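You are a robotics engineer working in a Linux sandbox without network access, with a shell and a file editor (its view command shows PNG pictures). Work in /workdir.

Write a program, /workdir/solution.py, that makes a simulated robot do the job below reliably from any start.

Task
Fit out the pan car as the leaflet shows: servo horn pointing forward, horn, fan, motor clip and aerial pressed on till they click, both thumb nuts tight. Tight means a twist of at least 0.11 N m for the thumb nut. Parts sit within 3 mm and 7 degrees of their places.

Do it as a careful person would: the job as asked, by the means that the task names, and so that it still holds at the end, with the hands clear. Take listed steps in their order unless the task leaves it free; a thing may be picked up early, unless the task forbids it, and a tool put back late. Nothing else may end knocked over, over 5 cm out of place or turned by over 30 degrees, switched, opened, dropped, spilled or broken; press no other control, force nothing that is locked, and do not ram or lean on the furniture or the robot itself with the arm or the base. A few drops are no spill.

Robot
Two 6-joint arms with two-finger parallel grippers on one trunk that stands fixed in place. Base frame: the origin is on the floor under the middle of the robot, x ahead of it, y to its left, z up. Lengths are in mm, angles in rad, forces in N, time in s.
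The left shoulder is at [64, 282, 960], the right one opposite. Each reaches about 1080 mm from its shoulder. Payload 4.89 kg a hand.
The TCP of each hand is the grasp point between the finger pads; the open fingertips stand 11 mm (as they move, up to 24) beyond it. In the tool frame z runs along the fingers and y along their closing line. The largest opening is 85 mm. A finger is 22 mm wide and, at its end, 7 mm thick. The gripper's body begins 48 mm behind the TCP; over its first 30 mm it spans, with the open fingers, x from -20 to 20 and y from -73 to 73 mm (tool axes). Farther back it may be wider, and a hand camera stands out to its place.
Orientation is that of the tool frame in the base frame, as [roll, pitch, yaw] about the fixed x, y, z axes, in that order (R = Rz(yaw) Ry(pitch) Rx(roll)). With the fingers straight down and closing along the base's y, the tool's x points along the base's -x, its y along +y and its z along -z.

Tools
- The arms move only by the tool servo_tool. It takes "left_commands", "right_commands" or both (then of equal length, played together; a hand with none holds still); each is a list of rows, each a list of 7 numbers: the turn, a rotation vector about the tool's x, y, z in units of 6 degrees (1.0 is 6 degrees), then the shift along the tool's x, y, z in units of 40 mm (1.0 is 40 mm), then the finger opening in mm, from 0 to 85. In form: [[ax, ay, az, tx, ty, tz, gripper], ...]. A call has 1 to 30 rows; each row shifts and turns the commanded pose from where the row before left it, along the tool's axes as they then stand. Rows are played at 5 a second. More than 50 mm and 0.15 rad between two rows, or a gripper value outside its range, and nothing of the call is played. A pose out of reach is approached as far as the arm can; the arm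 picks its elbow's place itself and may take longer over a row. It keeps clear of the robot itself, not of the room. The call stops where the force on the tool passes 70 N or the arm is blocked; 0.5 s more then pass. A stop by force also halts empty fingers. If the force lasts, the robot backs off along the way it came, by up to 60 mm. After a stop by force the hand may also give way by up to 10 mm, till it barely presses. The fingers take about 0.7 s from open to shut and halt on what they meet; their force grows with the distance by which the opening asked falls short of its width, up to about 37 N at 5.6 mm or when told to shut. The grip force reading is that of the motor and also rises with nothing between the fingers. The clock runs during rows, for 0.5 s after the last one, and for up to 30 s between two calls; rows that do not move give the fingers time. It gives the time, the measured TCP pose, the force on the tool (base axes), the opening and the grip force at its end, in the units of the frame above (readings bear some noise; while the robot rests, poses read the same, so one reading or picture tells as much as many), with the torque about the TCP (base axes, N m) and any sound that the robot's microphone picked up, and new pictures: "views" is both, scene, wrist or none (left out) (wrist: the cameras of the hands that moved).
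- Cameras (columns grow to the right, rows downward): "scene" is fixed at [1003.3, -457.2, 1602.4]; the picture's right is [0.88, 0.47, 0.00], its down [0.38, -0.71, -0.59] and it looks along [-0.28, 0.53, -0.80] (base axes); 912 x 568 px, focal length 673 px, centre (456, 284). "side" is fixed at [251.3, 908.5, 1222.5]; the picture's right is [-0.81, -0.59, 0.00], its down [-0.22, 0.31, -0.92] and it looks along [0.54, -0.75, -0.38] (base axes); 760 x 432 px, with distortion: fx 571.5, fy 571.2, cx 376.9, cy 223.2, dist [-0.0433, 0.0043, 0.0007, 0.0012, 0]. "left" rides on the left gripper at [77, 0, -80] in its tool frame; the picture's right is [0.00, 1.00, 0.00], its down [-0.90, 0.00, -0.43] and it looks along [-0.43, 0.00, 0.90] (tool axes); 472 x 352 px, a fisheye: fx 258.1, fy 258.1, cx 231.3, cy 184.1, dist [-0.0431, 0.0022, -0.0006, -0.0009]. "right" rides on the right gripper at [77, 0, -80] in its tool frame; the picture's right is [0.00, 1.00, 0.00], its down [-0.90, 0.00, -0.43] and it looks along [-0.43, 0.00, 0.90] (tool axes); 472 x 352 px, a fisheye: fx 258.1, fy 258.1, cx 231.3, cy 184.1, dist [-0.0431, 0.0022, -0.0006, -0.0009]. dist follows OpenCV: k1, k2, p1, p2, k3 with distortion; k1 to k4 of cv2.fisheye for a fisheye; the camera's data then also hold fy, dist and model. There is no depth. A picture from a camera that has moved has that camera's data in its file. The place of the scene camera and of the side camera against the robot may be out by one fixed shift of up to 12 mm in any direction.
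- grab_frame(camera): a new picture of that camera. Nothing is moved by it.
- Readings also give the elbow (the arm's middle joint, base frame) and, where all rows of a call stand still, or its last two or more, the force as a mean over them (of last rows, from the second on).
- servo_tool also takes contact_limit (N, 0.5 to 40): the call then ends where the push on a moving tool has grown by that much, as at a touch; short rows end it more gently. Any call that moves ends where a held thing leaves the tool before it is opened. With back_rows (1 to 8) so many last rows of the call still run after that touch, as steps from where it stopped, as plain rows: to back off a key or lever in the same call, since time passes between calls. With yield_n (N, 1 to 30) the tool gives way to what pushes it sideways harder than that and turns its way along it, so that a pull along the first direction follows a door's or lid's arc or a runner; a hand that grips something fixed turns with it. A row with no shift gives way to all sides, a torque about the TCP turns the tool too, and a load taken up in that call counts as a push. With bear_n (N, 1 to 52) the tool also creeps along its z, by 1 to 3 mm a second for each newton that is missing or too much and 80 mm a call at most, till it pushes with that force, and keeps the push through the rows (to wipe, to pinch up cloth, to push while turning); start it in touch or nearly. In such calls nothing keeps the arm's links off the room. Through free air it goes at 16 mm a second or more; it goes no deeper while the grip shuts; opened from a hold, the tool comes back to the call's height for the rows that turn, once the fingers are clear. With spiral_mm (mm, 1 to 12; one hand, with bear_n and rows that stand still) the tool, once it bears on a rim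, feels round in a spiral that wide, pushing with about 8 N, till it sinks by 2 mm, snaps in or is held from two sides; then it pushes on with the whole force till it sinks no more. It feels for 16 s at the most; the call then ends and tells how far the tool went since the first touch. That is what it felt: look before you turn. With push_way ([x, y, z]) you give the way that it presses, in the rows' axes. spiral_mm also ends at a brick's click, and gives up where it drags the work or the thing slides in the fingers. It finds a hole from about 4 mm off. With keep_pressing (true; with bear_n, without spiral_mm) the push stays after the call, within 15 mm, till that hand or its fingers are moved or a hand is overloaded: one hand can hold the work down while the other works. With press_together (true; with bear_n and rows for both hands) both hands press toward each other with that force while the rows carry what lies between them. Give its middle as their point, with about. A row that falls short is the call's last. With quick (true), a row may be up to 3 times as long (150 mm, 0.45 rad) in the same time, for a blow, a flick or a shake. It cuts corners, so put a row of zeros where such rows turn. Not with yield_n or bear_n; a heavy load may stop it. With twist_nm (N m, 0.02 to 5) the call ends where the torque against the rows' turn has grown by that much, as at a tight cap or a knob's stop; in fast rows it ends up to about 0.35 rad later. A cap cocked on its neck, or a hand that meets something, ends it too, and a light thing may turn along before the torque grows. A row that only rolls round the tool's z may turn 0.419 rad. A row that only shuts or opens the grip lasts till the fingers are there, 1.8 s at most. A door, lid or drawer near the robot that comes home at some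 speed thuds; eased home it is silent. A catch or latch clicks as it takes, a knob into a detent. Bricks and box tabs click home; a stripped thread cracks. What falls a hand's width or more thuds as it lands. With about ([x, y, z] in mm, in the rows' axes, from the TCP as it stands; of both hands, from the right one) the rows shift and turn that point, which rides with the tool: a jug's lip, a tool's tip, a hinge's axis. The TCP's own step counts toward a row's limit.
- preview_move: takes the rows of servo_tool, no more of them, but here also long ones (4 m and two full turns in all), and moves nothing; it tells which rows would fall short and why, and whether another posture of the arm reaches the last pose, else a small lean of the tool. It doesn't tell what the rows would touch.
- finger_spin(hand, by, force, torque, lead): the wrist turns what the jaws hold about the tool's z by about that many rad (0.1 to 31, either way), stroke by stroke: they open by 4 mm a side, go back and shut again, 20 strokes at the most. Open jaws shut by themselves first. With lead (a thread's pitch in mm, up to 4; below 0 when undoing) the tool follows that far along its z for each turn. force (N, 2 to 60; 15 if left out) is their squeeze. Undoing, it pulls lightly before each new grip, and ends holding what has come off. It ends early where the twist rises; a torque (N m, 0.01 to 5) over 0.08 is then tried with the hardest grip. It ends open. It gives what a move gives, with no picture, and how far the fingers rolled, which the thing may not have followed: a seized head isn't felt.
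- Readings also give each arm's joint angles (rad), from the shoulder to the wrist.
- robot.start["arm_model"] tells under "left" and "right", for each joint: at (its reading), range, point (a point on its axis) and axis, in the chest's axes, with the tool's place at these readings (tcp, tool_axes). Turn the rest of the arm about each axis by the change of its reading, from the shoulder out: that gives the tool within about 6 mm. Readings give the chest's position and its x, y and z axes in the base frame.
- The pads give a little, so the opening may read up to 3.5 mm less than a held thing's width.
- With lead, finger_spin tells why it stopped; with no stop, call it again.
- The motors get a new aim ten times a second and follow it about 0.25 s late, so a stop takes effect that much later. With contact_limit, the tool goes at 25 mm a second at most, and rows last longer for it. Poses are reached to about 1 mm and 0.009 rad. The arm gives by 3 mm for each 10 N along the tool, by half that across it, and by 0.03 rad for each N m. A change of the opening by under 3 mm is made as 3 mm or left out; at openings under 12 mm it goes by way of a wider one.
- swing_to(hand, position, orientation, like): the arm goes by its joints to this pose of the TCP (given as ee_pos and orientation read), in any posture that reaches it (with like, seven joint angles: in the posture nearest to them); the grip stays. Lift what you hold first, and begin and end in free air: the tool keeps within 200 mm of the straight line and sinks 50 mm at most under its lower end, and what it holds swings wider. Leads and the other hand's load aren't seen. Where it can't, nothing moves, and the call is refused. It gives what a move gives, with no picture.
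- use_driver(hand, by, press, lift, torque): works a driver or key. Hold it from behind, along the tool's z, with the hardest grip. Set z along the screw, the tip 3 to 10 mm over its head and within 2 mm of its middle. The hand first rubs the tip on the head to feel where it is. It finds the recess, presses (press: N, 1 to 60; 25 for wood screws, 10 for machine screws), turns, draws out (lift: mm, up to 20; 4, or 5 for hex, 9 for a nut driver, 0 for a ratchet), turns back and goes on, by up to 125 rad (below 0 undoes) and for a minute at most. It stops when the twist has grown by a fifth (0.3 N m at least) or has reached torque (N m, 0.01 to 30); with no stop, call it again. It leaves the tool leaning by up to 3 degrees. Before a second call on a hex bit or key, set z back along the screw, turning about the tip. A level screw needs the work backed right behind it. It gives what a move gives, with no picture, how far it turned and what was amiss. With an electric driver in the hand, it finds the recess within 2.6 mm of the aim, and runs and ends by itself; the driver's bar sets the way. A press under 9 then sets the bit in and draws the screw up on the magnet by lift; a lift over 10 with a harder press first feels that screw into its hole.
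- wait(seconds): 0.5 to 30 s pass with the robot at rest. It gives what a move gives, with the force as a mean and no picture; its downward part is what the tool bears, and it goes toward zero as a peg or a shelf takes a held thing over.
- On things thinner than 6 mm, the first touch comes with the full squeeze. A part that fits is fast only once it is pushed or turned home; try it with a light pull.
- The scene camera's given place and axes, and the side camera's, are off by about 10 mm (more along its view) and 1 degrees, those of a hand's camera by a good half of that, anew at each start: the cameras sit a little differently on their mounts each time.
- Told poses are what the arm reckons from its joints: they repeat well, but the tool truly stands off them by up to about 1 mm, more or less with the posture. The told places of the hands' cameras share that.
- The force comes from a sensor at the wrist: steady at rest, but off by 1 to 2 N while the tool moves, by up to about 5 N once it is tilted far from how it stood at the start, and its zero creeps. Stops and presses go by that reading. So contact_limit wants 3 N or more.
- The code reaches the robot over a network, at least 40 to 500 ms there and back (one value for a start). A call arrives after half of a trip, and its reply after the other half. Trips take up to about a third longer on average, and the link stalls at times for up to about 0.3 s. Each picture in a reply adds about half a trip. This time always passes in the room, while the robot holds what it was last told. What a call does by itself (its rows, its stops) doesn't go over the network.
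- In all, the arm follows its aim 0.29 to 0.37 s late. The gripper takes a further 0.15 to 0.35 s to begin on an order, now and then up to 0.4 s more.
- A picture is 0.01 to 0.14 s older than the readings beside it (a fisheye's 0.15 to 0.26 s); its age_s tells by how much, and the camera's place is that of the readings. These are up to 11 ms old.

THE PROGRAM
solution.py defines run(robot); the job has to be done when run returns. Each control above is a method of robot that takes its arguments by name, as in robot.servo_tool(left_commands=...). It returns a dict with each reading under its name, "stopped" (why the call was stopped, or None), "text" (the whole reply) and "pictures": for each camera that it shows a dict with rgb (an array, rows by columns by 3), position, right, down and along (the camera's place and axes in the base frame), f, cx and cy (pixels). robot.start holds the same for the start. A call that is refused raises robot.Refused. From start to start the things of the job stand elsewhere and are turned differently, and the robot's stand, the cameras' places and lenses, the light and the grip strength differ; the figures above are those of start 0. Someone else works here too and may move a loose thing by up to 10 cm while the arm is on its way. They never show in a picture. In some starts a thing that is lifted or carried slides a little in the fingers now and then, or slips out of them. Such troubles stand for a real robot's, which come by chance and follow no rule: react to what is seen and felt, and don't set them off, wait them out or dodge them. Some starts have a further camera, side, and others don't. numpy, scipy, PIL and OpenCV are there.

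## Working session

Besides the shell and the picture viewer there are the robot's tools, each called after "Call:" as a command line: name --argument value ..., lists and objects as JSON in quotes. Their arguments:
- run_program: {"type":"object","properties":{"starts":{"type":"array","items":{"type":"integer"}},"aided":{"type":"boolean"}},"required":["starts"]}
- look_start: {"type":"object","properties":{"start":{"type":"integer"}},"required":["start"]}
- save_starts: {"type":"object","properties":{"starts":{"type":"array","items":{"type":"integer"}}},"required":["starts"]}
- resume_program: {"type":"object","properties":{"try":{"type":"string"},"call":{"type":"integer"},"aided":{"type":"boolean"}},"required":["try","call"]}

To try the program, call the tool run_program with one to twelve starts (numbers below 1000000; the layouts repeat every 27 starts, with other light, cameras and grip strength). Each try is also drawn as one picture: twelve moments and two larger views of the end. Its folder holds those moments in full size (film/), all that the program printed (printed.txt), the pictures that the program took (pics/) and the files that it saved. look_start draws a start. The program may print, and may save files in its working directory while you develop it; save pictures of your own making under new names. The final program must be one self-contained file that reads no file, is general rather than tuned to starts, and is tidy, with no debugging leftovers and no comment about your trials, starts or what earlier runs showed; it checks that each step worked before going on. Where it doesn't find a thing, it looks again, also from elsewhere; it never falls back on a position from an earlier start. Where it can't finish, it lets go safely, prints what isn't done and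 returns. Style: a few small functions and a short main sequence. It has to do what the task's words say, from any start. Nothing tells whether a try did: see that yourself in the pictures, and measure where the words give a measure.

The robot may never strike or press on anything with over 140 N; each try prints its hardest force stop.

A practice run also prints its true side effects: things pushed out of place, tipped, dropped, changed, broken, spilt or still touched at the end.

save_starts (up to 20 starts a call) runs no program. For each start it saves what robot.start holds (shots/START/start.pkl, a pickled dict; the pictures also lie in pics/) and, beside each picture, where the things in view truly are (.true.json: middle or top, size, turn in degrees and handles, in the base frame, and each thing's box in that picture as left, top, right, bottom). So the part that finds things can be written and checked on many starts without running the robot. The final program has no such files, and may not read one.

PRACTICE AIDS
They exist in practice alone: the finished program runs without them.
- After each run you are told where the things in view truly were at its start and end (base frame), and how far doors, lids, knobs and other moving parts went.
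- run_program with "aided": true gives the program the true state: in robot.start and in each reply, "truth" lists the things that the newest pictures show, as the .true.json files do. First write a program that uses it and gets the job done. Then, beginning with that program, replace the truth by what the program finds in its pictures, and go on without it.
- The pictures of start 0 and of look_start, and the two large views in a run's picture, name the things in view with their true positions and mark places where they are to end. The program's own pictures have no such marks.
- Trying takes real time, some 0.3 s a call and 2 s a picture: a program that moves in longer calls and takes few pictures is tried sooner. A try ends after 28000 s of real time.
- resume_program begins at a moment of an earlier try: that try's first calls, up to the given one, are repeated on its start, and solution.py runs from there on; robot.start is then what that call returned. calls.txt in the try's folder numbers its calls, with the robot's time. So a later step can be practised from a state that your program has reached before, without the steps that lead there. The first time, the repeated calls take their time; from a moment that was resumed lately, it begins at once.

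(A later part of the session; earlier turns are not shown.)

```bash
cd /workdir && sed -n 66,142p src/h_work.py; cat src/e_hand.py src/f_bench.py
```

```text
    park(hands[hand.sign > 0])
    views = [look_down(hand, bench, place, aside * hand.sign, reach) for aside in (-40, 20 + reach / 4)]
    stretch = place - reach, place + reach, 0.8 + reach / 190
    DEV.scene('lost' if reach > 100 else 'close', views, hand, bench, part, place)  #D
    if np.linalg.norm(place - bench.seat(part)[:2, 3]) < 40:
        with suppress(Trouble):
            measure_seated(bench, part, views)
            return 1
    for view in views:
        expect(view, bench.things(but=part))
    score = bench.find_part(Chart(views, *stretch), part)
    DEV.log('  again', score, DEV.error(hand, part.pose, part), reach)  #D
    DEV.show('again', views[1], [(part.shape, part.pose)], part.middle(), 30 + np.ptp(part.shape.corners) / 2)  #D
    views[1].backdrop[:] = 0
    near = [other for other in bench.parts if not other.fitted and np.linalg.norm(other.middle()[:2] - place) < reach - 60]
    return score * all(bench.find_part(Chart(views[1:], *stretch), other) > FOUND for other in near if other is not part)


def find_near(hands, bench, part, place, reaches=(150, 75)):
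    """Whether the part is found near a place; one that may have tumbled gets a closer look."""
    pose, found = part.pose, False
    for reach in reaches:
        score = look_round(hands, bench, part, place, reach)
        if score > 0.38:
            pose, found = part.pose, True
        if not (part.shaken and 0.2 < score < 1):
            break
        place = part.middle()[:2]
    part.pose = pose
    return found


def find_again(hands, bench, part):
    """Looks for a part where it last was, then on the car if it may have fallen there, and then over the whole table."""
    if bench.car_lost:
        survey(hands, bench)
    middle = part.middle()[:2]
    ends = [end for end in apply(bench.car, [(-90, 0, 0), (90, 0, 0)])[:, :2] if 60 < np.linalg.norm(end - middle) < 300]
    if not any(find_near(hands, bench, part, place) for place in [middle] + ends * part.shaken):
        part.blanks.append(middle)
        survey(hands, bench)
        if part.shaken:
            find_near(hands, bench, part, part.middle()[:2], [75])


def measure_car(bench, views, spread):
    others = [(part.shape, bench.seat(part)) for part in bench.parts if part.fitted]
    T, met = fit(bench.chassis, bench.car, views, spread, others=others)
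    DEV.log('  car', met, DEV.rv(inverse(bench.car) @ T))  #D
    DEV.show('car', views[0], [(bench.chassis, T)] + others, (views[0].eye @ shift(z=150))[:3, 3], 90)  #D
    if met < 0.21:
        bench.car_lost = True
        raise Trouble('the car is not where it was')
    bench.car = T


def measure_hold(hand, view, spread):
    """Measures how the load sits in the fingers; returns the share of its edges that show.

    The spread is given at the pinched point: level along the pads, across them and upwards.
    """
    T, along = hand.pose @ hand.hold, unit(np.cross(hand.pose[:3, 1], (0, 0, 1)))
    pivot = frame(apply(T, hand.grasp.centre), np.c_[along, np.cross((0, 0, 1), along), (0, 0, 1)])
    pose, met = fit(hand.held_shape, T, [view], spread, pivot)
    DEV.log('  hold', met, (pose - T)[:3, 3] @ hand.pose[:3, :3], spin_of(inverse(hand.pose) @ pose @ inverse(T) @ hand.pose), DEV.error(hand, pose))  #D
    DEV.keep('prior', view, T=T, pivot=pivot, name=hand.load.name, spread=spread)  #D
    DEV.show('hold', view, [(hand.held_shape, pose)], apply(pose, hand.load.shape.middle), 12 + np.ptp(hand.load.shape.corners) / 2)  #D
    hand.hold = inverse(hand.pose) @ pose
    return met


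def measure_seated(bench, part, views):
    """Makes sure that the views show the part in its seat, by its edges and its colours; the horn may point any way."""
    def sighting(T):
        pose, met = fit(part.shape, T, views, (1.5, 1.5, 1.5, 3, 3, 5) if part.loose else (1.5, 1.5, 0.5, 1, 1, 3), others=others)
        return Sighting(pose, np.sqrt(met * np.mean([agreement(view, part.shape, pose) for view in views])))


# ---------------------------------------------------------------- the hands

DOWN = turn(y=180)
STRETCH = 814
GIVE = 0.5


def raised(T, height):
    return shift(z=height) @ T


def tilt(T):
    """How far the fingers are from pointing straight down."""
    return np.degrees(np.arccos(np.clip(-T[..., 2, 2], -1, 1)))


@lru_cache(None)
def gripper_shape(opening):
    return Shape(gripper(opening) + [prism(oblong(19, 25), -90, -48)], 0)


class Hand:
    """One arm. Rows build on the commanded pose, so that pose is tracked here."""

    def __init__(self, robot, side):
        self.robot, self.side, self.reply = robot, side, robot.start
        self.sign = 1 if side == 'left' else -1
        self.base = np.add(robot.start['chest position'], robot.start['arm_model'][side]['point'][0])
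        self.pose, self.opening, self.clicks, self.calibrated = self.measured(), 85.0, 0, False
        self.load, self.held_shape, self.hold, self.grasp = None, None, None, None
        camera = robot.start['pictures'][side]
        axes = Rotation.from_matrix(np.c_[camera['right'], camera['down'], camera['along']]).as_matrix()
        self.mount = inverse(self.pose) @ frame(camera['position'], axes)

    def reading(self, name):
        return np.array(self.reply[f'{self.side}_{name}'], float)

    def measured(self):
        return frame(self.reading('ee_pos'), Rotation.from_euler('xyz', self.reading('orientation')).as_matrix())

    def posture(self, T):
        """For tool poses: the span of the two long links, the last joint's angle and the arm's bearing."""
        wrist = T[..., :3, 3] - 242 * T[..., :3, 2] - self.base
        bearing = (np.arctan2(wrist[..., 1], wrist[..., 0])
                   + self.sign * np.arcsin(134 / np.maximum(np.linalg.norm(wrist[..., :2], axis=-1), 135)))
        side = np.stack([-np.sin(bearing), np.cos(bearing), 0 * bearing], axis=-1)
        link = unit(np.cross(T[..., :3, 2], side))
        roll = np.arctan2(-(T[..., :3, 1] * link).sum(-1), -(T[..., :3, 0] * link).sum(-1))
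        return np.linalg.norm(wrist - 100 * link + self.sign * 134 * side, axis=-1), np.degrees(roll), np.degrees(bearing)

    def reaches(self, T):
        span, roll, _ = self.posture(T)
        return (span < STRETCH) & (abs(roll) < 168)

    def drawn_in(self, T):
        """The pose, moved towards the arm's foot as far as is needed to reach it."""
        inward = shift(*unit(self.base[:2] - T[:2, 3]))
        while self.posture(T)[0] > STRETCH + 1:
            T = inward @ T
        return T

    def way(self, start, goal):
        """Poses a row apart, easing in and out, and turning the way that the last joint allows."""
        def coordinates(T):
            lean = unit(np.cross((0, 0, -1), T[:3, 2])) * tilt(T)
            _, roll, bearing = self.posture(T)
            yaw = heading(turn(*-lean) @ T @ DOWN)
            return np.r_[T[:3, 3], lean, yaw + 360 * round((roll + bearing - yaw) / 360)]

        a, b = coordinates(start), coordinates(goal)
        length = max(np.linalg.norm((b - a)[:3]) / 42, (np.linalg.norm((b - a)[3:6]) + abs(b - a)[6]) / 8)
        pace = np.r_[0.35, np.ones(int(np.ceil(length - 0.7))), 0.35] if length > 0.15 else np.ones(1)
        steps = a + np.cumsum(pace)[:, None] / pace.sum() * (b - a)
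        return [self.drawn_in(shift(*c[:3]) @ turn(*c[3:6]) @ turn(z=c[6]) @ DOWN) for c in steps]

    def call(self, control, **arguments):
        try:
            self.reply = control(**arguments)
        except self.robot.Refused as refusal:
            self.pose = self.measured()
            raise Trouble(refusal) from refusal

    def play(self, poses, look=False, **options):
        """Plays poses as rows; returns whether a touch that was asked for ended them."""
        while poses:
            batch, poses, rows = poses[:30], poses[30:], []
            for T in batch:
                step, self.pose = inverse(self.pose) @ T, T
                rows.append(np.r_[spin_of(step) / 6, step[:3, 3] / 40, self.opening].tolist())
            views = 'wrist' if look and not poses else 'none'
            rows = DEV.drop(self, rows, options)  #D
            self.call(self.robot.servo_tool, **{f'{self.side}_commands': rows}, views=views, **options)
            DEV.called(self, rows, options)  #D
            self.clicks += 'snap' in self.reply['text']
            stopped = self.reply['stopped']
            if stopped or 'bear_n' in options:
                self.pose = raised(self.pose, (self.measured() - self.pose)[2, 3])
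            distance, angle = gap(self.pose, self.measured())
            if distance > 2.5 or angle > 1.5 or 'spiral_mm' in options:
                self.pose = self.measured()
            if self.load and (self.width() < self.opening + 0.4 or 'left the tool' in (stopped or '')):
                self.load.fall(self.pose @ self.hold)
                self.load = None
                raise Trouble('it slipped from the fingers')
            if stopped and 'as much as was asked' not in stopped and 'spiral_mm' not in options:
                raise Trouble(stopped)
            if stopped:
                return True
        return False

    def move(self, *goals, rest=0, look=False, **options):
        poses = [self.pose]
        for goal in goals:
            poses += self.way(poses[-1], goal) if max(gap(poses[-1], goal)) > 0.01 else []
        return self.play(poses[1:] + poses[-1:] * max(rest, 2 * look), look, **options)

    def align(self, goal):
        """Goes to a goal nearby by the readings: pressing and spinning leave the commanded pose unknown."""
        for _ in range(3):
            self.pose = self.measured()
            self.move(goal, rest=1)
            if gap(goal, self.measured())[0] < 1:
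                break

    def bear(self, force, **options):
        """Pushes straight down; the commanded pose then lies deeper by what the arm gave, and is brought back."""
        self.play([self.pose] * 8, bear_n=force, push_way=(-self.pose[2, :3]).tolist(), **options)
        if not self.reply['stopped']:
            rest, self.pose = self.pose, raised(self.pose, GIVE * force * self.pose[2, 2])
            self.play([rest])

    def spin(self, **how):
        """Turns what lies between the fingers; returns why that stopped early, if it did."""
        self.call(self.robot.finger_spin, hand=self.side, **how)
        DEV.called(self, [], {'j6': self.reading('joint angles')[-1]})  #D
        self.pose = self.measured()
        return self.reply['stopped'] or ''

    def set_opening(self, opening):
        self.opening = float(np.clip(opening, 0, 85))
        self.play([self.pose] * 3)

    def width(self):
        return float(self.reading('gripper_width'))

    def view(self):
        """What the camera sees from where the hand rests."""
        if self.side not in self.reply.get('pictures', {}):
            self.move(look=True)
        error = inverse(self.pose) @ self.measured()
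        self.pose = self.pose @ shift(*0.4 * error[:3, 3]) @ turn(*0.25 * spin_of(error))
        return View(self.reply['pictures'][self.side], self.pose @ self.mount, [(gripper_shape(round(self.width())), self.pose)])

    def calibrate(self, views):
        """Finds how the camera truly sits, from the open fingers, which stand still in all its pictures."""
        still = dict(views[0].picture, rgb=np.percentile([view.rgb for view in views], 60, axis=0))
        view, fingers, best = View(still, self.mount), Shape(gripper(85), 1), (0, None)
        for offset in itertools.product((-5, 5), repeat=3):
            T = shift(*offset)
            for spread in ((3, 3, 3, 0.2, 0.2, 0.2), (1, 1, 1, 0.5, 0.5, 0.5)):
                T, met = fit(fingers, T, [view], spread)
            best = max(best, (met, T), key=first)
        if best[0] < 0.35:
            raise Trouble(f'the {self.side} camera does not show its fingers')
        self.mount, self.calibrated = inverse(best[1]) @ self.mount, True
        for view in views:
            view.eye = view.blockers[0][1] @ self.mount

# ---------------------------------------------------------------- what is known of the table

class Bench:
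    """The car, its parts and the things that only stand in the way."""

    def __init__(self):
        self.chassis, self.car, self.parts, self.bystanders = Shape(chassis(), 2), None, parts_list(), []
        self.edge, self.home, self.car_lost = None, None, True

    def seat(self, part):
        return self.car @ shift(*part.seat)

    def twin(self, part, T):
        """Of the ways in which the part can sit on the car, the one nearest to T (in the car's frame)."""
        return min(part.twins(shift(*part.seat)), key=lambda twin: gap(self.car @ twin, T)[1])

    def holds(self, part):
        """Whether the part was last seen in its seat; till it is fastened it may stand proud and lean."""
        error = inverse(self.car @ self.twin(part, part.pose)) @ part.pose
        sunk = error[:3, 3] - (0, 0, np.clip(error[2, 3], 0, part.proud * part.loose))
        turned = spin_of(error) * (1, 1, part.symmetry <= 4) / ((15, 15, 4.2) if part.loose else 6.5)
        return np.linalg.norm(sunk) < 2.8 and np.linalg.norm(turned) < 1

    def things(self, but=None):
        """Shape and pose of everything whose place is known."""
        parts = [(part.shape, self.seat(part) if part.fitted else part.pose) for part in self.parts if part is not but]
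        return [(shape, T) for shape, T in self.bystanders + [(self.chassis, self.car)] + parts if T is not None]

    def find_car(self, chart):
        mounted = [(rings + part.seat, colour) for part in self.parts if part.fitted for rings, colour in part.shape.solids]
        car = Shape(self.chassis.solids + mounted, 2)
        places = chart.search(car, [turn(z=yaw) for yaw in range(0, 360, 8)]) + [self.car] * (self.car is not None)
        best = max((settle(chart.witnesses(car, T), car, T) for T in places), key=lambda sighting: sighting.score)
        self.car, self.car_lost = best.pose, False
        DEV.log(' car', best.score, DEV.rv(self.car))  #D

    def find_bystanders(self, chart):
        self.bystanders = [(Shape(leaflet(), 0), chart.bright_edge(420, range(-30, 31)))]
        for shape, yaws in ((Shape(shell(), 0), range(0, 180, 4)), (Shape(wooden_rest(), 0), range(0, 90, 15))):
            self.bystanders += [(shape, T) for T in chart.search(shape, [turn(z=yaw) for yaw in yaws], least=0.4)[:1]]

    def sightings(self, chart, part, former):
        """How the part might lie: as it did, flat on the free table or, if it was shaken and a pair of views shows it, anyhow."""
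        def sight_at(T, free=False):
            return settle(chart.witnesses(part.shape, T, others), part.shape, T, others, free)

        def sight_loosely(T):
            sighting = sight_at(T, free=True)
            if (level := part.levelled(sighting.pose)) is not None:
                yield sight_at(level)
            if level is None or relief.crowds(part.shape, sighting.pose):
                yield Sighting(sighting.pose, 0.9 * sighting.score, 0.8 * sighting.proof - 8)

        others, poses = self.things(but=part), list(former)
        allowed, stances = (chart.places[..., 0] > 595) * part.credit(chart.places), part.shaken and len(chart.views) > 1
        if stances or not part.shaken:
            poses += chart.search(part.shape, part.rests(12, stances), allowed * ~chart.footprints(others, 2))
        found = [sight_at(T) for T in poses]
        if stances and len(chart.views) == 2:
            relief, places = Relief(others), np.concatenate([chart.points(height)[::2, ::2] for height in range(5, 70, 6)])
            found += [sighting for T in tumbled(chart.views, part.shape, places) for sighting in sight_loosely(T)]
        if stances and (180, 0) in part.stances:
            best = max(found, key=lambda sighting: sighting.score)
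            found.append(sight_at(best.pose @ shift(z=part.shape.high[2]) @ turn(x=180)))
        return found

    def find_part(self, chart, part):
        """Takes the likeliest sighting of a part as its pose, and returns that sighting's score."""
        def place(T):
            return apply(T, part.shape.middle)[:2]

        def merit(sighting):
            expected = any(np.linalg.norm(place(sighting.pose) - place(T)) < 10 for T in former)
            return (sighting.score + 0.1 * expected) * part.credit(place(sighting.pose))

        def proof(sighting):
            as_before = any(gap(sighting.pose, twin)[1] < 45 for T in former for twin in part.twins(T))
            return sighting.proof + 100 * sighting.score + 4 * as_before

        former = [] if part.pose is None else [part.pose]
        found = self.sightings(chart, part, former)
        best = max(found, key=merit)
        if part.shaken:
            best = max((rival for rival in found if rival.score >= 0.75 * best.score
                        and np.linalg.norm(place(rival.pose) - place(best.pose)) < 10), key=proof)
        part.pose = best.pose
        DEV.log(' find', part.name, np.array([f.score for f in found]), np.array([f.pose[2, 2] for f in found]).round(), np.array([f.proof for f in found]).round() if part.shaken else '', DEV.rv(part.pose))  #D
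        return best.score
```

```bash
cd /workdir && cat lg.sh sm.sh; ./lg.sh 038_start1005 aerial | head -80
```

```text
#!/bin/bash
# lg.sh RUN FROM TO : condensed log
d=$(ls -d runs/*$1* | tail -1)
sed -n "/== $2/,/== ${3:-zzz}/p" $d/dev.txt | grep -v -E "^    #[0-9]+ t[0-9.]+ [lr] [0-9]+  at .* w [0-9.]+ *$" | grep -v -E "contact_limit': 8.* w [0-9.]+ *$" | sed 's/stopped in row . (left hand): touch; the commanded pose now lies on the row.s line, as far along as the tool got//g; s/  */ /g' | cut -c1-${W:-330}
#!/bin/bash
# sm.sh RUN : summary lines only
d=$(ls -d runs/*$1* | tail -1)
sed -n "/== ${2:-trans}/,/== ${3:-zzz}/p" $d/dev.txt | grep -E "${P:-^==|plan|seen|hold|wide|seated|spiral|CHECK|TROUBLE|snap|slide|rolled}" | sed 's/stopped in row . (left hand): touch.*got//g; s/  */ /g; s/truth off (tool)/tr/; s/\[ /[/g; s/-0\. /0 /g; s/\. / /g' | cut -c1-${W:-150}
== aerial
 plan aerial 0.15 left tilts 0.0 0.26 w 3.6 c [ 0 0 22] to [819. 207. 752.] 0
 find aerial [0.66 0.65] [1. 1.] [736.74 485.66 740. -0. -0. -2.03]
 seen 0.66 [ 0.45 0.34 0. -0. -0. -2.23] truth off (tool) [-0.3 0.3 0.5] tilt 0/0
 hold 0.43 [ 0.3 -0.21 0. ] [0. 0. 0.02] truth off (tool) [-0.4 -0.5 0.5] tilt 0/0
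 wide 0.23 [3.36 0.1 0.64] [ 0.01 -21.11 0. ]
 hold 0.08 [-0. -0.01 0.92] [-0. -0.04 -0. ] truth off (tool) [ 1.2 0.1 33.8] tilt 3/1
 TROUBLE aerial it sits askew in the fingers
 #395 t1361.7 l 3 {'contact_limit': 4} at [737.6 486.2 814.5] err [ 0.7 0.6 42.8] F [-1. 1.2 3.6] w 3.2 STOP 
 find aerial [0.62 0.62] [1. 1.] [730.6 483.78 740. 0. -0. 10.95]
 again 0.62 truth off (tool) [0.6 0.2 0.6] tilt 0/0 150
 plan aerial 0.16 left tilts 0.0 0.26 w 3.6 c [ 0 0 22] to [819. 207. 752.] 0
 find aerial [0.65 0.65] [1. 1.] [730.27 483.67 740. -0. 0. -0.41]
 seen 0.65 [-0.35 -0.04 0. -0. 0. 3.64] truth off (tool) [0.2 0.4 0.5] tilt 0/0
 hold 0.44 [-0.18 -0.01 -0. ] [-0. -0. -0.01] truth off (tool) [0.4 0.4 0.5] tilt 0/0
 wide 0.62 [0.06 0.01 0.59] [ 0.07 2.64 -0.01]
 hold 0.57 [ 0.04 -0. 0.17] [0. 0.1 0. ] truth off (tool) [-0.4 0.1 0.8] tilt 0/0
 car 0.07 [-2.5 0.1 0.66 -0.02 0.05 0.58]
 TROUBLE aerial the car is not where it was
 #411 t1400.8 l 3 {'contact_limit': 4} at [729.6 483.9 781.2] err [-0.2 0.1 10.3] F [-0.8 0.4 2.2] w 3.2 STOP 
 car 0.42 [860.49 39.8 740. -0.01 0.01 89.01]
 find aerial [0.49 0.5 ] [1. 1.] [729.44 484.09 740. -0. 0. 11.65]
 find aerial [0.61 0.62] [1. 1.] [729.71 483.68 740. -0. 0. -0.84]
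 again 0.62 truth off (tool) [-0.3 0.3 0.5] tilt 0/0 150
 plan aerial 0.15 left tilts 0.0 0.01 w 3.6 c [ 0 0 22] to [857. 63. 752.] 0
 find aerial [0.67 0.64] [1. 1.] [729.86 484.31 740. -0. -0. -0.79]
 seen 0.67 [ 0.15 0.63 -0. 0. -0. 0.05] truth off (tool) [-0.1 -0.3 0.5] tilt 0/0
 hold 0.42 [ 0.24 -0.12 0. ] [-0. 0. -0.01] truth off (tool) [-0.5 0.8 0.5] tilt 0/0
 wide 0.7 [ 0.65 -0.03 0.07] [ 0.04 6.13 -0. ]
 hold 0.45 [ 0.08 -0. 0.2 ] [0. 0.17 0. ] truth off (tool) [0.2 0.7 1. ] tilt 0/0
 car 0.33 [0.11 0.39 0.2 0.05 0.08 0.02]
 #440 t1494.1 l 2 {'contact_limit': 5} at [856.5 63.3 794.5] err [-0.3 -0.3 10.3] F [-0.3 0.6 1.4] w 3.2 STOP 
 seated [0. 0. 1.31]
 #441 t1496.6 l 8 {'bear_n': 18} at [856.9 63.1 793.3] err [ 0.1 -0.5 -1.2] F [-5.1 1. 18.2] w 3.2 heard: snap
 car 0.36 [-0.53 0.38 -0.21 0.04 0.14 -0.01]
 CHECK aerial 0.61 [ 0.38 0.08 0.04 -0.33 0.12 -0.39] 
== END
```

```bash
cd /workdir && d=$(ls -d runs/*038_start1005* | tail -1); sed -n '/== aerial/,/TROUBLE/p' $d/dev.txt | cut -c1-260; grep -n -A8 "'aerial'" src/b_models.py | head -40; grep -n -B1 -A12 "def aerial" src/b_models.py
```

```text
== aerial
  plan aerial   0.15 left tilts 0.0 0.26 w 3.6 c [ 0  0 22] to [819. 207. 752.] 0
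    #385 t1338.0 l 13  at [736.1 485.2 855.2] err [-0.2 -0.1 -0.2] F [-0.6  1.   0.5] w 85.1  
 find aerial [0.66 0.65] [1. 1.]  [736.74 485.66 740.    -0.    -0.    -2.03]
  seen 0.66 [ 0.45  0.34  0.   -0.   -0.   -2.23] truth off (tool) [-0.3  0.3  0.5] tilt 0/0
    #386 t1341.1 l 3  at [736.2 485.2 855.3] err [-0.  -0.1 -0. ] F [-0.5  1.1  0.5] w 14.1  
    #387 t1343.1 l 5  at [736.9 485.1 800.6] err [ 0.2 -0.6  0.2] F [-0.3  1.2 -0.1] w 14.1  
    #388 t1345.0 l 2 {'contact_limit': 8} at [736.8 485.1 780.5] err [ 0.1 -0.6  0.1] F [-0.6  0.5  1. ] w 14.1  
    #389 t1347.2 l 3  at [736.6 484.8 781.3] err [-0.1 -0.9  0.9] F [-0.9  0.6  3.1] w 3.2  
    #390 t1348.7 l 2  at [736.6 484.8 781.3] err [-0.1 -0.9  0.9] F [-0.8  0.8  3.3] w 3.2  
  hold 0.43 [ 0.3  -0.21  0.  ] [0.   0.   0.02] truth off (tool) [-0.4 -0.5  0.5] tilt 0/0
    #391 t1350.5 l 3  at [736.6 485.6 825.9] err [-0.1  0.3  0.2] F [-0.7  0.9  0.1] w 3.2  
    #392 t1354.8 l 16  at [820.9 207.4 836. ] err [ 2.   0.5 14.7] F [-2.7  4.7 28.4] w 3.2  
  wide 0.23 [3.36 0.1  0.64] [  0.01 -21.11   0.  ]
  hold 0.08 [-0.   -0.01  0.92] [-0.   -0.04 -0.  ] truth off (tool) [ 1.2  0.1 33.8] tilt 3/1
  TROUBLE aerial it sits askew in the fingers
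331:        Part('aerial', Shape(aerial()), (23.5, 4, 12), 11, 24,
332-             pinch(ALONG_X, 3.6, (0, 0, 22), deepest=6), 'press', ((0, 0), (94, 0)))]
71-
72:def aerial():
73-    return [prism(circle(7.5), 0, 13, 'pink'), prism(circle(1.8, sides=12), 13, 78, 'pink'),
74-            prism(circle(2.2, sides=12), 78, 85, 'black')]
75-
76-
77-def pocket(x, y, half_x, half_y, floor, rim):
78-    return ([prism(oblong(0.1, half_y, x + s * half_x, y), floor, rim, 'black') for s in (-1, 1)]
79-            + [prism(oblong(half_x, 0.1, x, y + s * half_y), floor, rim, 'black') for s in (-1, 1)])
80-
81-
82-def chassis():
83-    """x is forward, y to the car's left, z up from the table."""
84-    plate = [(-166.5, 28.5), (-160.3, 39.7), (-149, 41.3), (-79.1, 42.4), (-69.7, 56.4), (-52.5, 67.9), (-29.3, 67.8),
```

```bash
cd /workdir && sed -n '/^class Grasp/,$p' src/b_models.py; cat src/z_dev.py
```

```text
class Grasp:
    """The tool's pose and the pinched point in a part's frame, the width, how poor a hold it is and how far the part may roll."""
    pose: np.ndarray
    centre: tuple
    width: float
    cost: float
    roll: float = 0.0


ALONG_X, ALONG_Y, ALONG_Z = turn(z=90), turn(), turn(x=90)
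MAKESHIFT = 1.5


def pinch(closing, width, centre, deepest=13, cost=0.0, leans=range(-60, 61, 10)):
    """The grasps that close on a part in one direction, with the centre inside the pads."""
    grasps = []
    for flip, lean, depth, aside in itertools.product((0, 180), leans, (1, 2.5, 4, 6, 9, 13), (-6, 0, 6)):
        if depth <= deepest and (lean or not aside):
            pose = shift(*centre) @ closing @ turn(z=flip) @ turn(y=180 + lean) @ shift(aside, 0, depth - fingertip(width))
            grasps.append(Grasp(pose, centre, width, cost + 1 / (1 + depth) + abs(aside) / 40))
    return grasps


@lru_cache(None)
def makeshifts(shape):
    """Poor grasps on any end or corner of a shape where the pads meet it squarely."""
    grasps = []
    for closing, lean in itertools.product((ALONG_X, ALONG_Y, ALONG_Z), range(0, 360, 15)):
        axes = closing @ turn(y=lean)
        (x, y, z), middle = apply(inverse(axes), shape.points).T, apply(inverse(axes), shape.middle)
        asides = np.linspace(x.min() + 4, x.max() - 4, 3 if np.ptp(x) < 45 else 5)
        for aside, depth in itertools.product(asides, (4.5, 6.5, 9, 15, 23)):
            under = abs(x - aside) < 10
            tip = z[under].min() + depth
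            outer, held = y[under & (z < tip - 2.5)], y[(abs(x - aside) < 12) & (z < tip + 1)]
            width, centre = 2 * np.ceil(np.ptp(held) / 2), (aside, (held.min() + held.max()) / 2, tip - 3)
            if np.ptp(held) - np.ptp(outer) < 1 and width < 70 and tip < z.max() + 3 and tip - z[abs(x - aside) < 24].min() < 55:
                cost = MAKESHIFT + 1 + 6 / depth + np.linalg.norm(centre - middle) / 25
                pose = axes @ shift(*centre) @ shift(z=3 - fingertip(width))
                grasps += [Grasp(pose @ turn(z=flip), apply(axes, centre), width, cost) for flip in (0, 180)]
    return grasps


def gape(width, skew):
    """The opening that takes in a bar lying at an angle to the pads."""
    return (width + 22 * np.sin(np.radians(abs(skew)))) / np.cos(np.radians(skew))


@dataclass(eq=False)
class Part:
    """A part: its seat on the car, how deep it goes in, how it can be held and how it is fastened.

    stances are the turns in which it can lie on the table, the usual one first; only a shaken part is
    expected in the others. fuss is how much it minds being seated with leaning fingers. blanks are the places
    where it was looked for in vain, misses the tool's poses in the picks that failed.
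    """
    name: str
    shape: Shape
    seat: tuple
    entry: float
    symmetry: int
    grasps: list
    fastening: str = ''
    stances: tuple = ((0, 0),)
    fuss: float = 6.0
    soft: bool = False
    rolls: bool = False
    pose: np.ndarray = None
    blanks: list = field(default_factory=list)
    misses: list = field(default_factory=list)
    shaken: bool = False
    fast: bool = False
    fitted: bool = False

    @property
    def proud(self):
        """How far above its seat it may come to rest before it is fastened."""
        return 6.3 if self.fastening == 'screw' else 3.0

    @property
    def loose(self):
        return bool(self.fastening) and not self.fast

    def middle(self):
        return apply(self.pose, self.shape.middle)

    def height(self, T):
        """How far it is above the table at T."""
        return apply(T, self.shape.corners)[:, 2].min() - TABLE

    def fall(self, T):
        self.pose, self.shaken = shift(z=-self.height(T)) @ T, True

    def squashed(self, width):
        """Its shape between fingers that are width apart."""
        centre, scale = self.grasps[0].centre, (width / self.grasps[0].width, 1, 1)
        return Shape([((rings - centre) * scale + centre, colour) for rings, colour in self.shape.solids], 2)

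    def twins(self, T):
        """The poses in which the part looks as it does at T."""
        return np.array([T @ turn(z=360 * i / self.symmetry) for i in range(self.symmetry)])

    def is_round(self, T):
        return self.symmetry > 4 and abs(T[2, 2]) > 0.9

    def credit(self, places):
        """How far a sighting at each place deserves to be believed."""
        return 0.75 ** sum(np.linalg.norm(places - blank, axis=-1) < 20 for blank in self.blanks)

    def levelled(self, T):
        """The pose on the table to which it sinks from T, if T is close to one of its stances."""
        ups = [twin[:3, :3] @ turn(*stance)[2, :3] for twin in self.twins(T) for stance in self.stances]
        up = max(ups, key=itemgetter(2))
        if up[2] > 0.9:
            righting = turn(*np.degrees(np.arccos(min(up[2], 1))) * unit(np.cross(up, (0, 0, 1))))
            return shift(*apply(T, self.shape.middle)[:2], TABLE) @ lying(self.shape, righting @ T)

    def rests(self, step, tumbled=False):
        """Its poses on the table, step degrees apart."""
        poses = []
        for stance in self.stances[:None if tumbled else 1]:
            rest = lying(self.shape, turn(*stance))
            poses += [turn(z=yaw) @ rest for yaw in np.arange(0, 360 / (self.symmetry if abs(rest[2, 2]) > 0.9 else 1), step)]
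        return poses


def parts_list():
    """The parts in the leaflet's order."""
    def block(z, x, y):
        return pinch(ALONG_X, x, (0, 0, z)) + pinch(ALONG_Y, y, (0, 0, z))

    def bar(z, width, reach):
        return sum((pinch(ALONG_X, width, (0, y, z), cost=0.6 * abs(y) / reach) for y in (-reach, 0, reach)), [])

    def hub():
        """The horn's hub has ten sides: it is best held by two flats, with the pads off its arm, and may roll if not."""
        def fits(grasp):
            (x, y, z), middle = (apply(shift(z=-fingertip(13.4)) @ inverse(grasp.pose), points).T for points in (arm, (0, 0, 7)))
            return abs(middle[0]) < 7.5 and middle[2] < -1 and not ((abs(x) < 11) & (abs(y) > 7.3) & (z < 0.5)).any()

        arm = Shape(horn()[1:2], 1).points
        flats = [pinch(turn(z=yaw), 13.4, apply(turn(z=yaw), (x, 0, 6))) for yaw in (-18, 18) for x in (-7, -3)]
        return [*filter(fits, sum(flats, [])), *(replace(grasp, roll=10) for grasp in pinch(ALONG_Y, 14, (0, 0, 6), cost=0.8))]

    def thumb_nut(side, y):
        grasps, stances = pinch(ALONG_X, 18.4, (0, 0, 8), deepest=6), box[:3] + ((39, 0),)
        return Part(f'{side} thumb nut', Shape(nut(), 1), (-40.5, y, 38), 8.6, 24, grasps, 'screw', stances, fuss=1e3)

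    box = ((0, 0), (180, 0), (90, 0), (0, 90))
    return [
        Part('transponder', Shape(transponder()), (113.4, 0, 20.5), 4, 2, block(9, 17.8, 21.6), '', box),
        Part('servo', Shape(servo()), (71.5, 9.9, DECK), 12, 1, bar(24, 19.6, 12), '', ((0, 0), (0, 90), (0, -90))),
        Part('horn', Shape(horn(), 1), (71.5, 0, 47.4), 6, 1, hub(), 'poke', box[:2] + ((90, 6, -6), (-90, 6, 6))),
        Part('speed controller', Shape(controller()), (23.5, -34.5, DECK), 6.5, 2, block(11.5, 37.8, 31.6), '', box),
        Part('receiver', Shape(receiver()), (23.5, 37.5, DECK), 5.5, 2, block(11, 35.6, 23.6), '', box),
        Part('fan', Shape(fan()), (23.5, -34.5, 29), 4, 4, pinch(ALONG_X, 30, (0, 0, 6)), 'press', box[:3]),
        Part('motor', Shape(motor()), (-108.5, 0, 10.8), 26, 1,
             bar(16, 35.4, 12) + pinch(ALONG_Y, 64, (0, -6.5, 16), cost=MAKESHIFT), rolls=True),
        Part('motor clip', Shape(clip()), (-108.5, 18.5, 27), 10, 2,
             pinch(ALONG_Y, 13.6, (0, 0, 23), deepest=2.5) + pinch(ALONG_Z, 7.8, (0, 0, 21.2), deepest=4, cost=MAKESHIFT + 1)
             + pinch(ALONG_X, 46.6, (0, -3, 6.4), cost=MAKESHIFT, leans=range(-120, 121, 30)), 'press', box[:3], shaken=True),
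        Part('battery', Shape(battery(), 2), (-40.5, 0, DECK), 8.5, 2, bar(17, 46.6, 25), '', box),
        Part('strap', Shape(strap(), 2), (-40.5, 0, 35), 12, 2, bar(6, 15.8, 36), '', box[:2] + box[3:]),
        thumb_nut('left', 60),
        thumb_nut('right', -60),
        Part('foam bumper', Shape(foam(), 2), (155.5, 0, DECK), 50, 1, pinch(ALONG_X, 37.7, (6, 0, 11)), fuss=20, soft=True),
        Part('brace', Shape(brace()), (155.5, 0, 26.6), 32, 2, bar(5.5, 17.8, 26), '', box[::3]),
        Part('aerial', Shape(aerial()), (23.5, 4, 12), 11, 24,
             pinch(ALONG_X, 3.6, (0, 0, 22), deepest=6), 'press', ((0, 0), (94, 0)))]

class Dev:
    def __init__(s):
        s.f=None;s.views=[];s.ims=[];s.n=0;s.calls=0;s.truth=None;s.troubles=0;s.most=7
    def log(s,*a):
        if s.f is None:s.f=open('dev.txt','w')
        np.set_printoptions(suppress=True,linewidth=250,precision=2)
        print(*[round(float(v),2) if isinstance(v,(float,np.floating)) else v for v in a],file=s.f,flush=True)
    def rv(s,T):return np.r_[T[:3,3],np.degrees(Rotation.from_matrix(T[:3,:3]).as_rotvec())]
    def called(s,h,rows,o):
        r=h.reply;s.calls+=1
        extra=[l for l in r['text'].split('\n') if l.strip() and not l.startswith(('t:','left_','right_','chest','left joints allow','right joints allow','truth'))]
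        s.log(f'    #{s.calls} t{r["t"]}',h.side[0],len(rows),{k:v for k,v in o.items() if k!='push_way'} or '','at',h.measured()[:3,3].round(1),'err',(h.measured()[:3,3]-h.pose[:3,3]).round(1),'F',h.reading('force').round(1),'w',h.reading('gripper_width'),'STOP' if r['stopped'] else '',' | '.join(extra).replace('the force on the tool changed by as much as was asked','touch')[:600])
    def error(s,h,T,part=None):
        part=part or h.load;t=s.true(h,part,T)
        if not t:return ''
        return 'truth off (tool) %s tilt %s/%d'%(((t['centre']-apply(T,part.shape.middle))@h.pose[:3,:3]).round(1),t.get('tilt',0),np.degrees(np.arccos(np.clip(T[2,2],-1,1))))
    stress=False;dropped=set();fuse=None
    def drop(s,h,rows,o):
        s.fired=False
        if not s.stress or not h.load or o or h.load.name in s.dropped:return rows
        T,ok=h.measured(),[]
        for r in rows:
            T=T@shift(*np.array(r[3:6])*40)@turn(*np.array(r[:3])*6);p=apply(inverse(s.bench.car),apply(T@h.hold,h.load.shape.middle))
            ok.append(abs(p[0])<180 and abs(p[1])<100 or not s.over)
        if s.fuse is None:s.fuse=int(s.rng.integers(0,s.span))
        if s.fuse>=sum(ok):s.fuse-=sum(ok);return rows
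        k=int(np.flatnonzero(ok)[s.fuse]);s.fuse=None;s.dropped.add(h.load.name);w=min(h.grasp.width+10,85);s.log('  DROP',h.load.name,k,len(rows));s.fired=True
        k=max(k-2,0);rows=(rows+[[0]*7]*3)[:k+3];h.opening=w
        return (rows[:k]+[r[:6]+[w] for r in rows[k:]]+[[0]*6+[w]]*2)[:30]
    def true(s,h,part,T):
        tr=h.reply.get('truth') or []
        if isinstance(tr,dict):tr=tr.get('things',tr)
        key={'motor':'brushless motor','horn':'horn','servo':'steering servo','battery':'race battery','foam bumper':'foam'}.get(part.name,part.name.replace('left ','').replace('right ',''))
        c=apply(T,part.shape.middle)
        return min([t for t in tr if key in t['name']],key=lambda t:np.linalg.norm(t['centre']-c),default=None)
    def scene(s,tag,vs,h,bench,part,place):
        if part.shaken:s.keep(tag,vs[0],more=[dict(picture=v.picture,eye=v.eye,pose=v.blockers[0][1]) for v in vs[1:]],place=place[:2],name=part.name,truth=s.true(h,part,part.pose),car=bench.car,edge=bench.edge,by=[T for _,T in bench.bystanders],parts=[(p.pose,p.fitted) for p in bench.parts],blanks=list(part.blanks),call=s.calls)
    def keep(s,tag,v,**k):
        s.views.append(dict(tag=tag,picture=v.picture,eye=v.eye,pose=v.blockers[0][1],width=round(2*v.blockers[0][0].solids[0][0][0,0,1]*-1-0.4),**k))
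    def show(s,tag,v,items,c,half,n=300):
        s.keep(tag,v,poses=[T for _,T in items])
        c=np.asarray(c,float);d=c-v.eye[:3,3];L=np.linalg.norm(d);d/=L
        r=unit(v.eye[:3,0]-d*(d@v.eye[:3,0]));dn=np.cross(d,r);a=np.linspace(-half,half,n)
        qq=v.project(c+a[None,:,None]*r+a[:,None,None]*dn).astype(np.float32)
        im=cv2.remap(v.rgb[:,:,::-1],qq,None,cv2.INTER_CUBIC);im=(np.clip(im/230.,0,1)**0.7*255).astype(np.uint8)
        for k,(sh,T) in enumerate(items):
            try:e=Edges(v,sh,T,[o for j,o in enumerate(items) if j!=k])
            except Trouble:continue
            D=apply(T,e.points)-v.eye[:3,3];D=D[D@d>1];D=D*(L/(D@d))[:,None]
            for x,y in zip(D@r,D@dn):
                if max(abs(x),abs(y))<half:cv2.circle(im,(int(round((x+half)/2/half*(n-1)*16)),int(round((y+half)/2/half*(n-1)*16))),10,[(0,255,0),(0,255,255)][min(k,1)],-1,cv2.LINE_AA,4)
        cv2.putText(im,f'{s.n} #{s.calls} {tag}',(3,13),0,0.45,(255,255,0),1,cv2.LINE_AA)
        cv2.imwrite(f'o{s.n:03d}.png',im);s.n+=1
    def state(s,hands,bench):
        import pickle
        pickle.dump(dict(car=bench.car,edge=bench.edge,home=bench.home,by=[T for _,T in bench.bystanders],parts=[(p.pose,p.fitted) for p in bench.parts],hands=[(h.pose,h.mount,h.opening,h.base) for h in hands]),open(f'state{s.calls:03d}.pkl','wb'))
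    def restore(s,hands,bench,f):
        import pickle
        d=pickle.load(open(f,'rb'));bench.car=d['car'];bench.edge=d.get('edge',648);bench.home=d.get('home');bench.car_lost=False
        bench.bystanders=[(Shape(m(),0),T) for m,T in zip((leaflet,shell,wooden_rest),d['by'])]
        for p,(T,ft) in zip(bench.parts,d['parts']):p.pose,p.fitted=T,ft
        for h,v in zip(hands,d['hands']):h.pose,h.mount,h.opening,h.base=v;h.calibrated=True
    def dump(s):
        import pickle;pickle.dump(s.views,open('views.pkl','wb'))
DEV=Dev()
```

```bash
cd /workdir && d=$(ls -d runs/*038_start1005* | tail -1); ls $d | grep -v -E '^o[0-9]+.png|^state' ; cat $d/printed.txt | cut -c1-400 | tail; grep -l "car is not where" runs/*/printed.txt; cat slips.py | head -30
```

```text
calls.txt
dev.txt
film
film.png
pics
printed.txt
solution.py
views.pkl
servo: it slipped from the fingers
horn: it does not show in its seat
foam bumper: it slipped from the fingers
aerial: it sits askew in the fingers
aerial: the car is not where it was
The car is fitted out.
runs/018_start9/printed.txt
runs/032_start46/printed.txt
runs/038_start1005/printed.txt
import glob,re,sys,numpy as np
for pat in sys.argv[1:]:
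  for d in sorted(glob.glob(f'runs/{pat}_*')):
    L=open(d+'/dev.txt').read().split('\n');part=None;t0=None
    def info(l):
        m=re.match(r'\s+#\d+ t([\d.]+) (\w) (\d+) .*?at \[([^\]]*)\]',l)
        return (float(m[1]),int(m[3]),np.array([float(x) for x in m[4].split()])) if m else None
    last=None
    for i,l in enumerate(L):
        if l.startswith('=='):part=l[3:];n=0
        if info(l):last=info(l);ll=l
        if l.startswith('  hold') and (i and 'wide' not in L[i-1]):t0=last;k=0
        if 'TROUBLE' in l and ('slipped' in l or 'left the tool' in l):
            m=re.search(r'stopped in row (\d+)',ll)
            nxt=[x for x in L[i:i+40] if x.startswith(' find '+part)][:1]
            p=re.findall(r'\[([^\]]*)\]',nxt[0])[-1].split() if nxt else []
            print(d[5:],part,'dt %.1f'%(last[0]-t0[0]),'row',m and m[1],'/',last[1],'moved',(last[2]-t0[2]).round(),'landed',(np.array(p[:2],float)-t0[2][:2]).round() if p else '',p[2:5])
```

```bash
cd /workdir && for r in 018_start9 032_start46; do echo == $r; cat runs/$r/printed.txt | cut -c1-200 | tail -8; grep -n -E "^ car " runs/$r/dev.txt | cut -c1-120; done; python3 slips.py 035 038 027 028 | cut -c1-170
```

```text
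== 018_start9
^^^
  File "solution.py", line 1194, in pick
    planned, T = T, sight(hand, bench, part, T @ grasp.pose) @ T
                    ~~~~~^^^^^^^^^^^^^^^^^^^^^^^^^^^^^^^^^^^
  File "solution.py", line 1186, in sight
    raise Trouble('it is not where it was')
<run_path>.Trouble: it is not where it was

15: car 0.35 [845.07 117.56 740.     0.    -0.    90.01]
572: car 0.4 [842.05 105.81 740.     0.    -0.    89.42]
598: car 0.39 [842.89 106.61 740.     0.    -0.    89.42]
== 032_start46
FAILED servo the car is not where it was
FAILED fan the fingers met something
FAILED left thumb nut no grasp reaches it
FAILED right thumb nut there is no room to bring the car within reach
FAILED aerial the fingers did not shut on it
15: car 0.45 [908.16 185.78 740.     0.     0.    97.  ]
112: car 0.46 [908.65 185.72 739.52   0.16   0.06  96.89]
288: car 0.45 [909.49 200.33 739.52   0.16   0.05  93.64]
885: car 0.49 [908.82 201.47 739.78   0.27  -0.13  93.81]
954: car 0.5 [909.86 202.09 740.     0.    -0.    93.7 ]
1016: car 0.5 [908.96 201.06 739.69   0.11   0.07  93.58]
1044: car 0.5 [909.06 201.52 739.69   0.11   0.07  93.59]
1072: car 0.52 [909.6  201.32 739.69   0.11   0.07  93.57]
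1250: car 0.49 [908.88 197.98 740.     0.01  -0.    93.98]
035_start1017 motor clip dt 5.2 row 8 / 28 moved [-28.  33.  72.] landed [68. 77.] ['765.1', '102.5', '-147.96']
038_start1001 speed controller dt 2.1 row 3 / 3 moved [ 0.  0. 45.] landed [-14.   9.] ['740.', '-0.', '0.']
038_start1003 motor clip dt 3.8 row 8 / 16 moved [71. 69. 75.] landed [-20. -29.] ['765.1', '178.18', '25.52']
038_start1003 right thumb nut dt 4.2 row 10 / 17 moved [132. 179.  75.] landed [123. 100.] ['753.', '-179.22', '-16.72']
038_start1005 servo dt 6.1 row 17 / 17 moved [ -70. -313.   38.] landed  []
038_start1005 foam bumper dt 7.0 row 21 / 23 moved [ 138. -180.   79.] landed [ 144. -135.] ['740.', '0.', '0.']
027_start16 servo dt 5.3 row 12 / 15 moved [ 45. -76.  48.] landed [ 36. -58.] ['740.', '-0.', '0.']
027_start16 speed controller dt 5.0 row 9 / 14 moved [201.  90.  64.] landed [170. 108.] ['775.46', '178.11', '9.28']
027_start24 foam bumper dt 6.8 row 24 / 28 moved [-344. -651.  132.] landed [-321. -619.] ['740.', '0.', '-0.']
027_start27 motor dt 3.4 row 4 / 8 moved [-8. 30. 33.] landed [-11.  11.] ['739.9', '0.', '0.']
027_start27 strap dt 5.2 row 13 / 16 moved [-108.  -22.   23.] landed [-87. -16.] ['740.', '0.', '0.']
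027_start30 right thumb nut dt 1.7 row 3 / 3 moved [-0.  0. 45.] landed [-1.  1.] ['740.', '0.', '-0.']
028_start32 servo dt 5.5 row 16 / 16 moved [   7. -276.   38.] landed  []
028_start32 speed controller dt 2.3 row 1 / 17 moved [-0. -0. 47.] landed [-1. -1.] ['740.03', '-0.05', '0.09']
028_start32 fan dt 4.2 row 9 / 17 moved [ 64. 224.  60.] landed [ 40. 144.] ['740.', '0.', '0.']
028_start35 motor clip dt 6.3 row 22 / 22 moved [ 72. -51.  17.] landed [84.  5.] ['746.8', '89.46', '11.53']
028_start37 motor clip dt 5.4 row 14 / 28 moved [ 15. -22.  78.] landed [ 25. -86.] ['746.8', '31.4', '-109.09']
028_start57 motor dt 1.6 row 3 / 3 moved [-0. -1. 45.] landed [ -8. -11.] ['739.9', '0.', '-0.']
```

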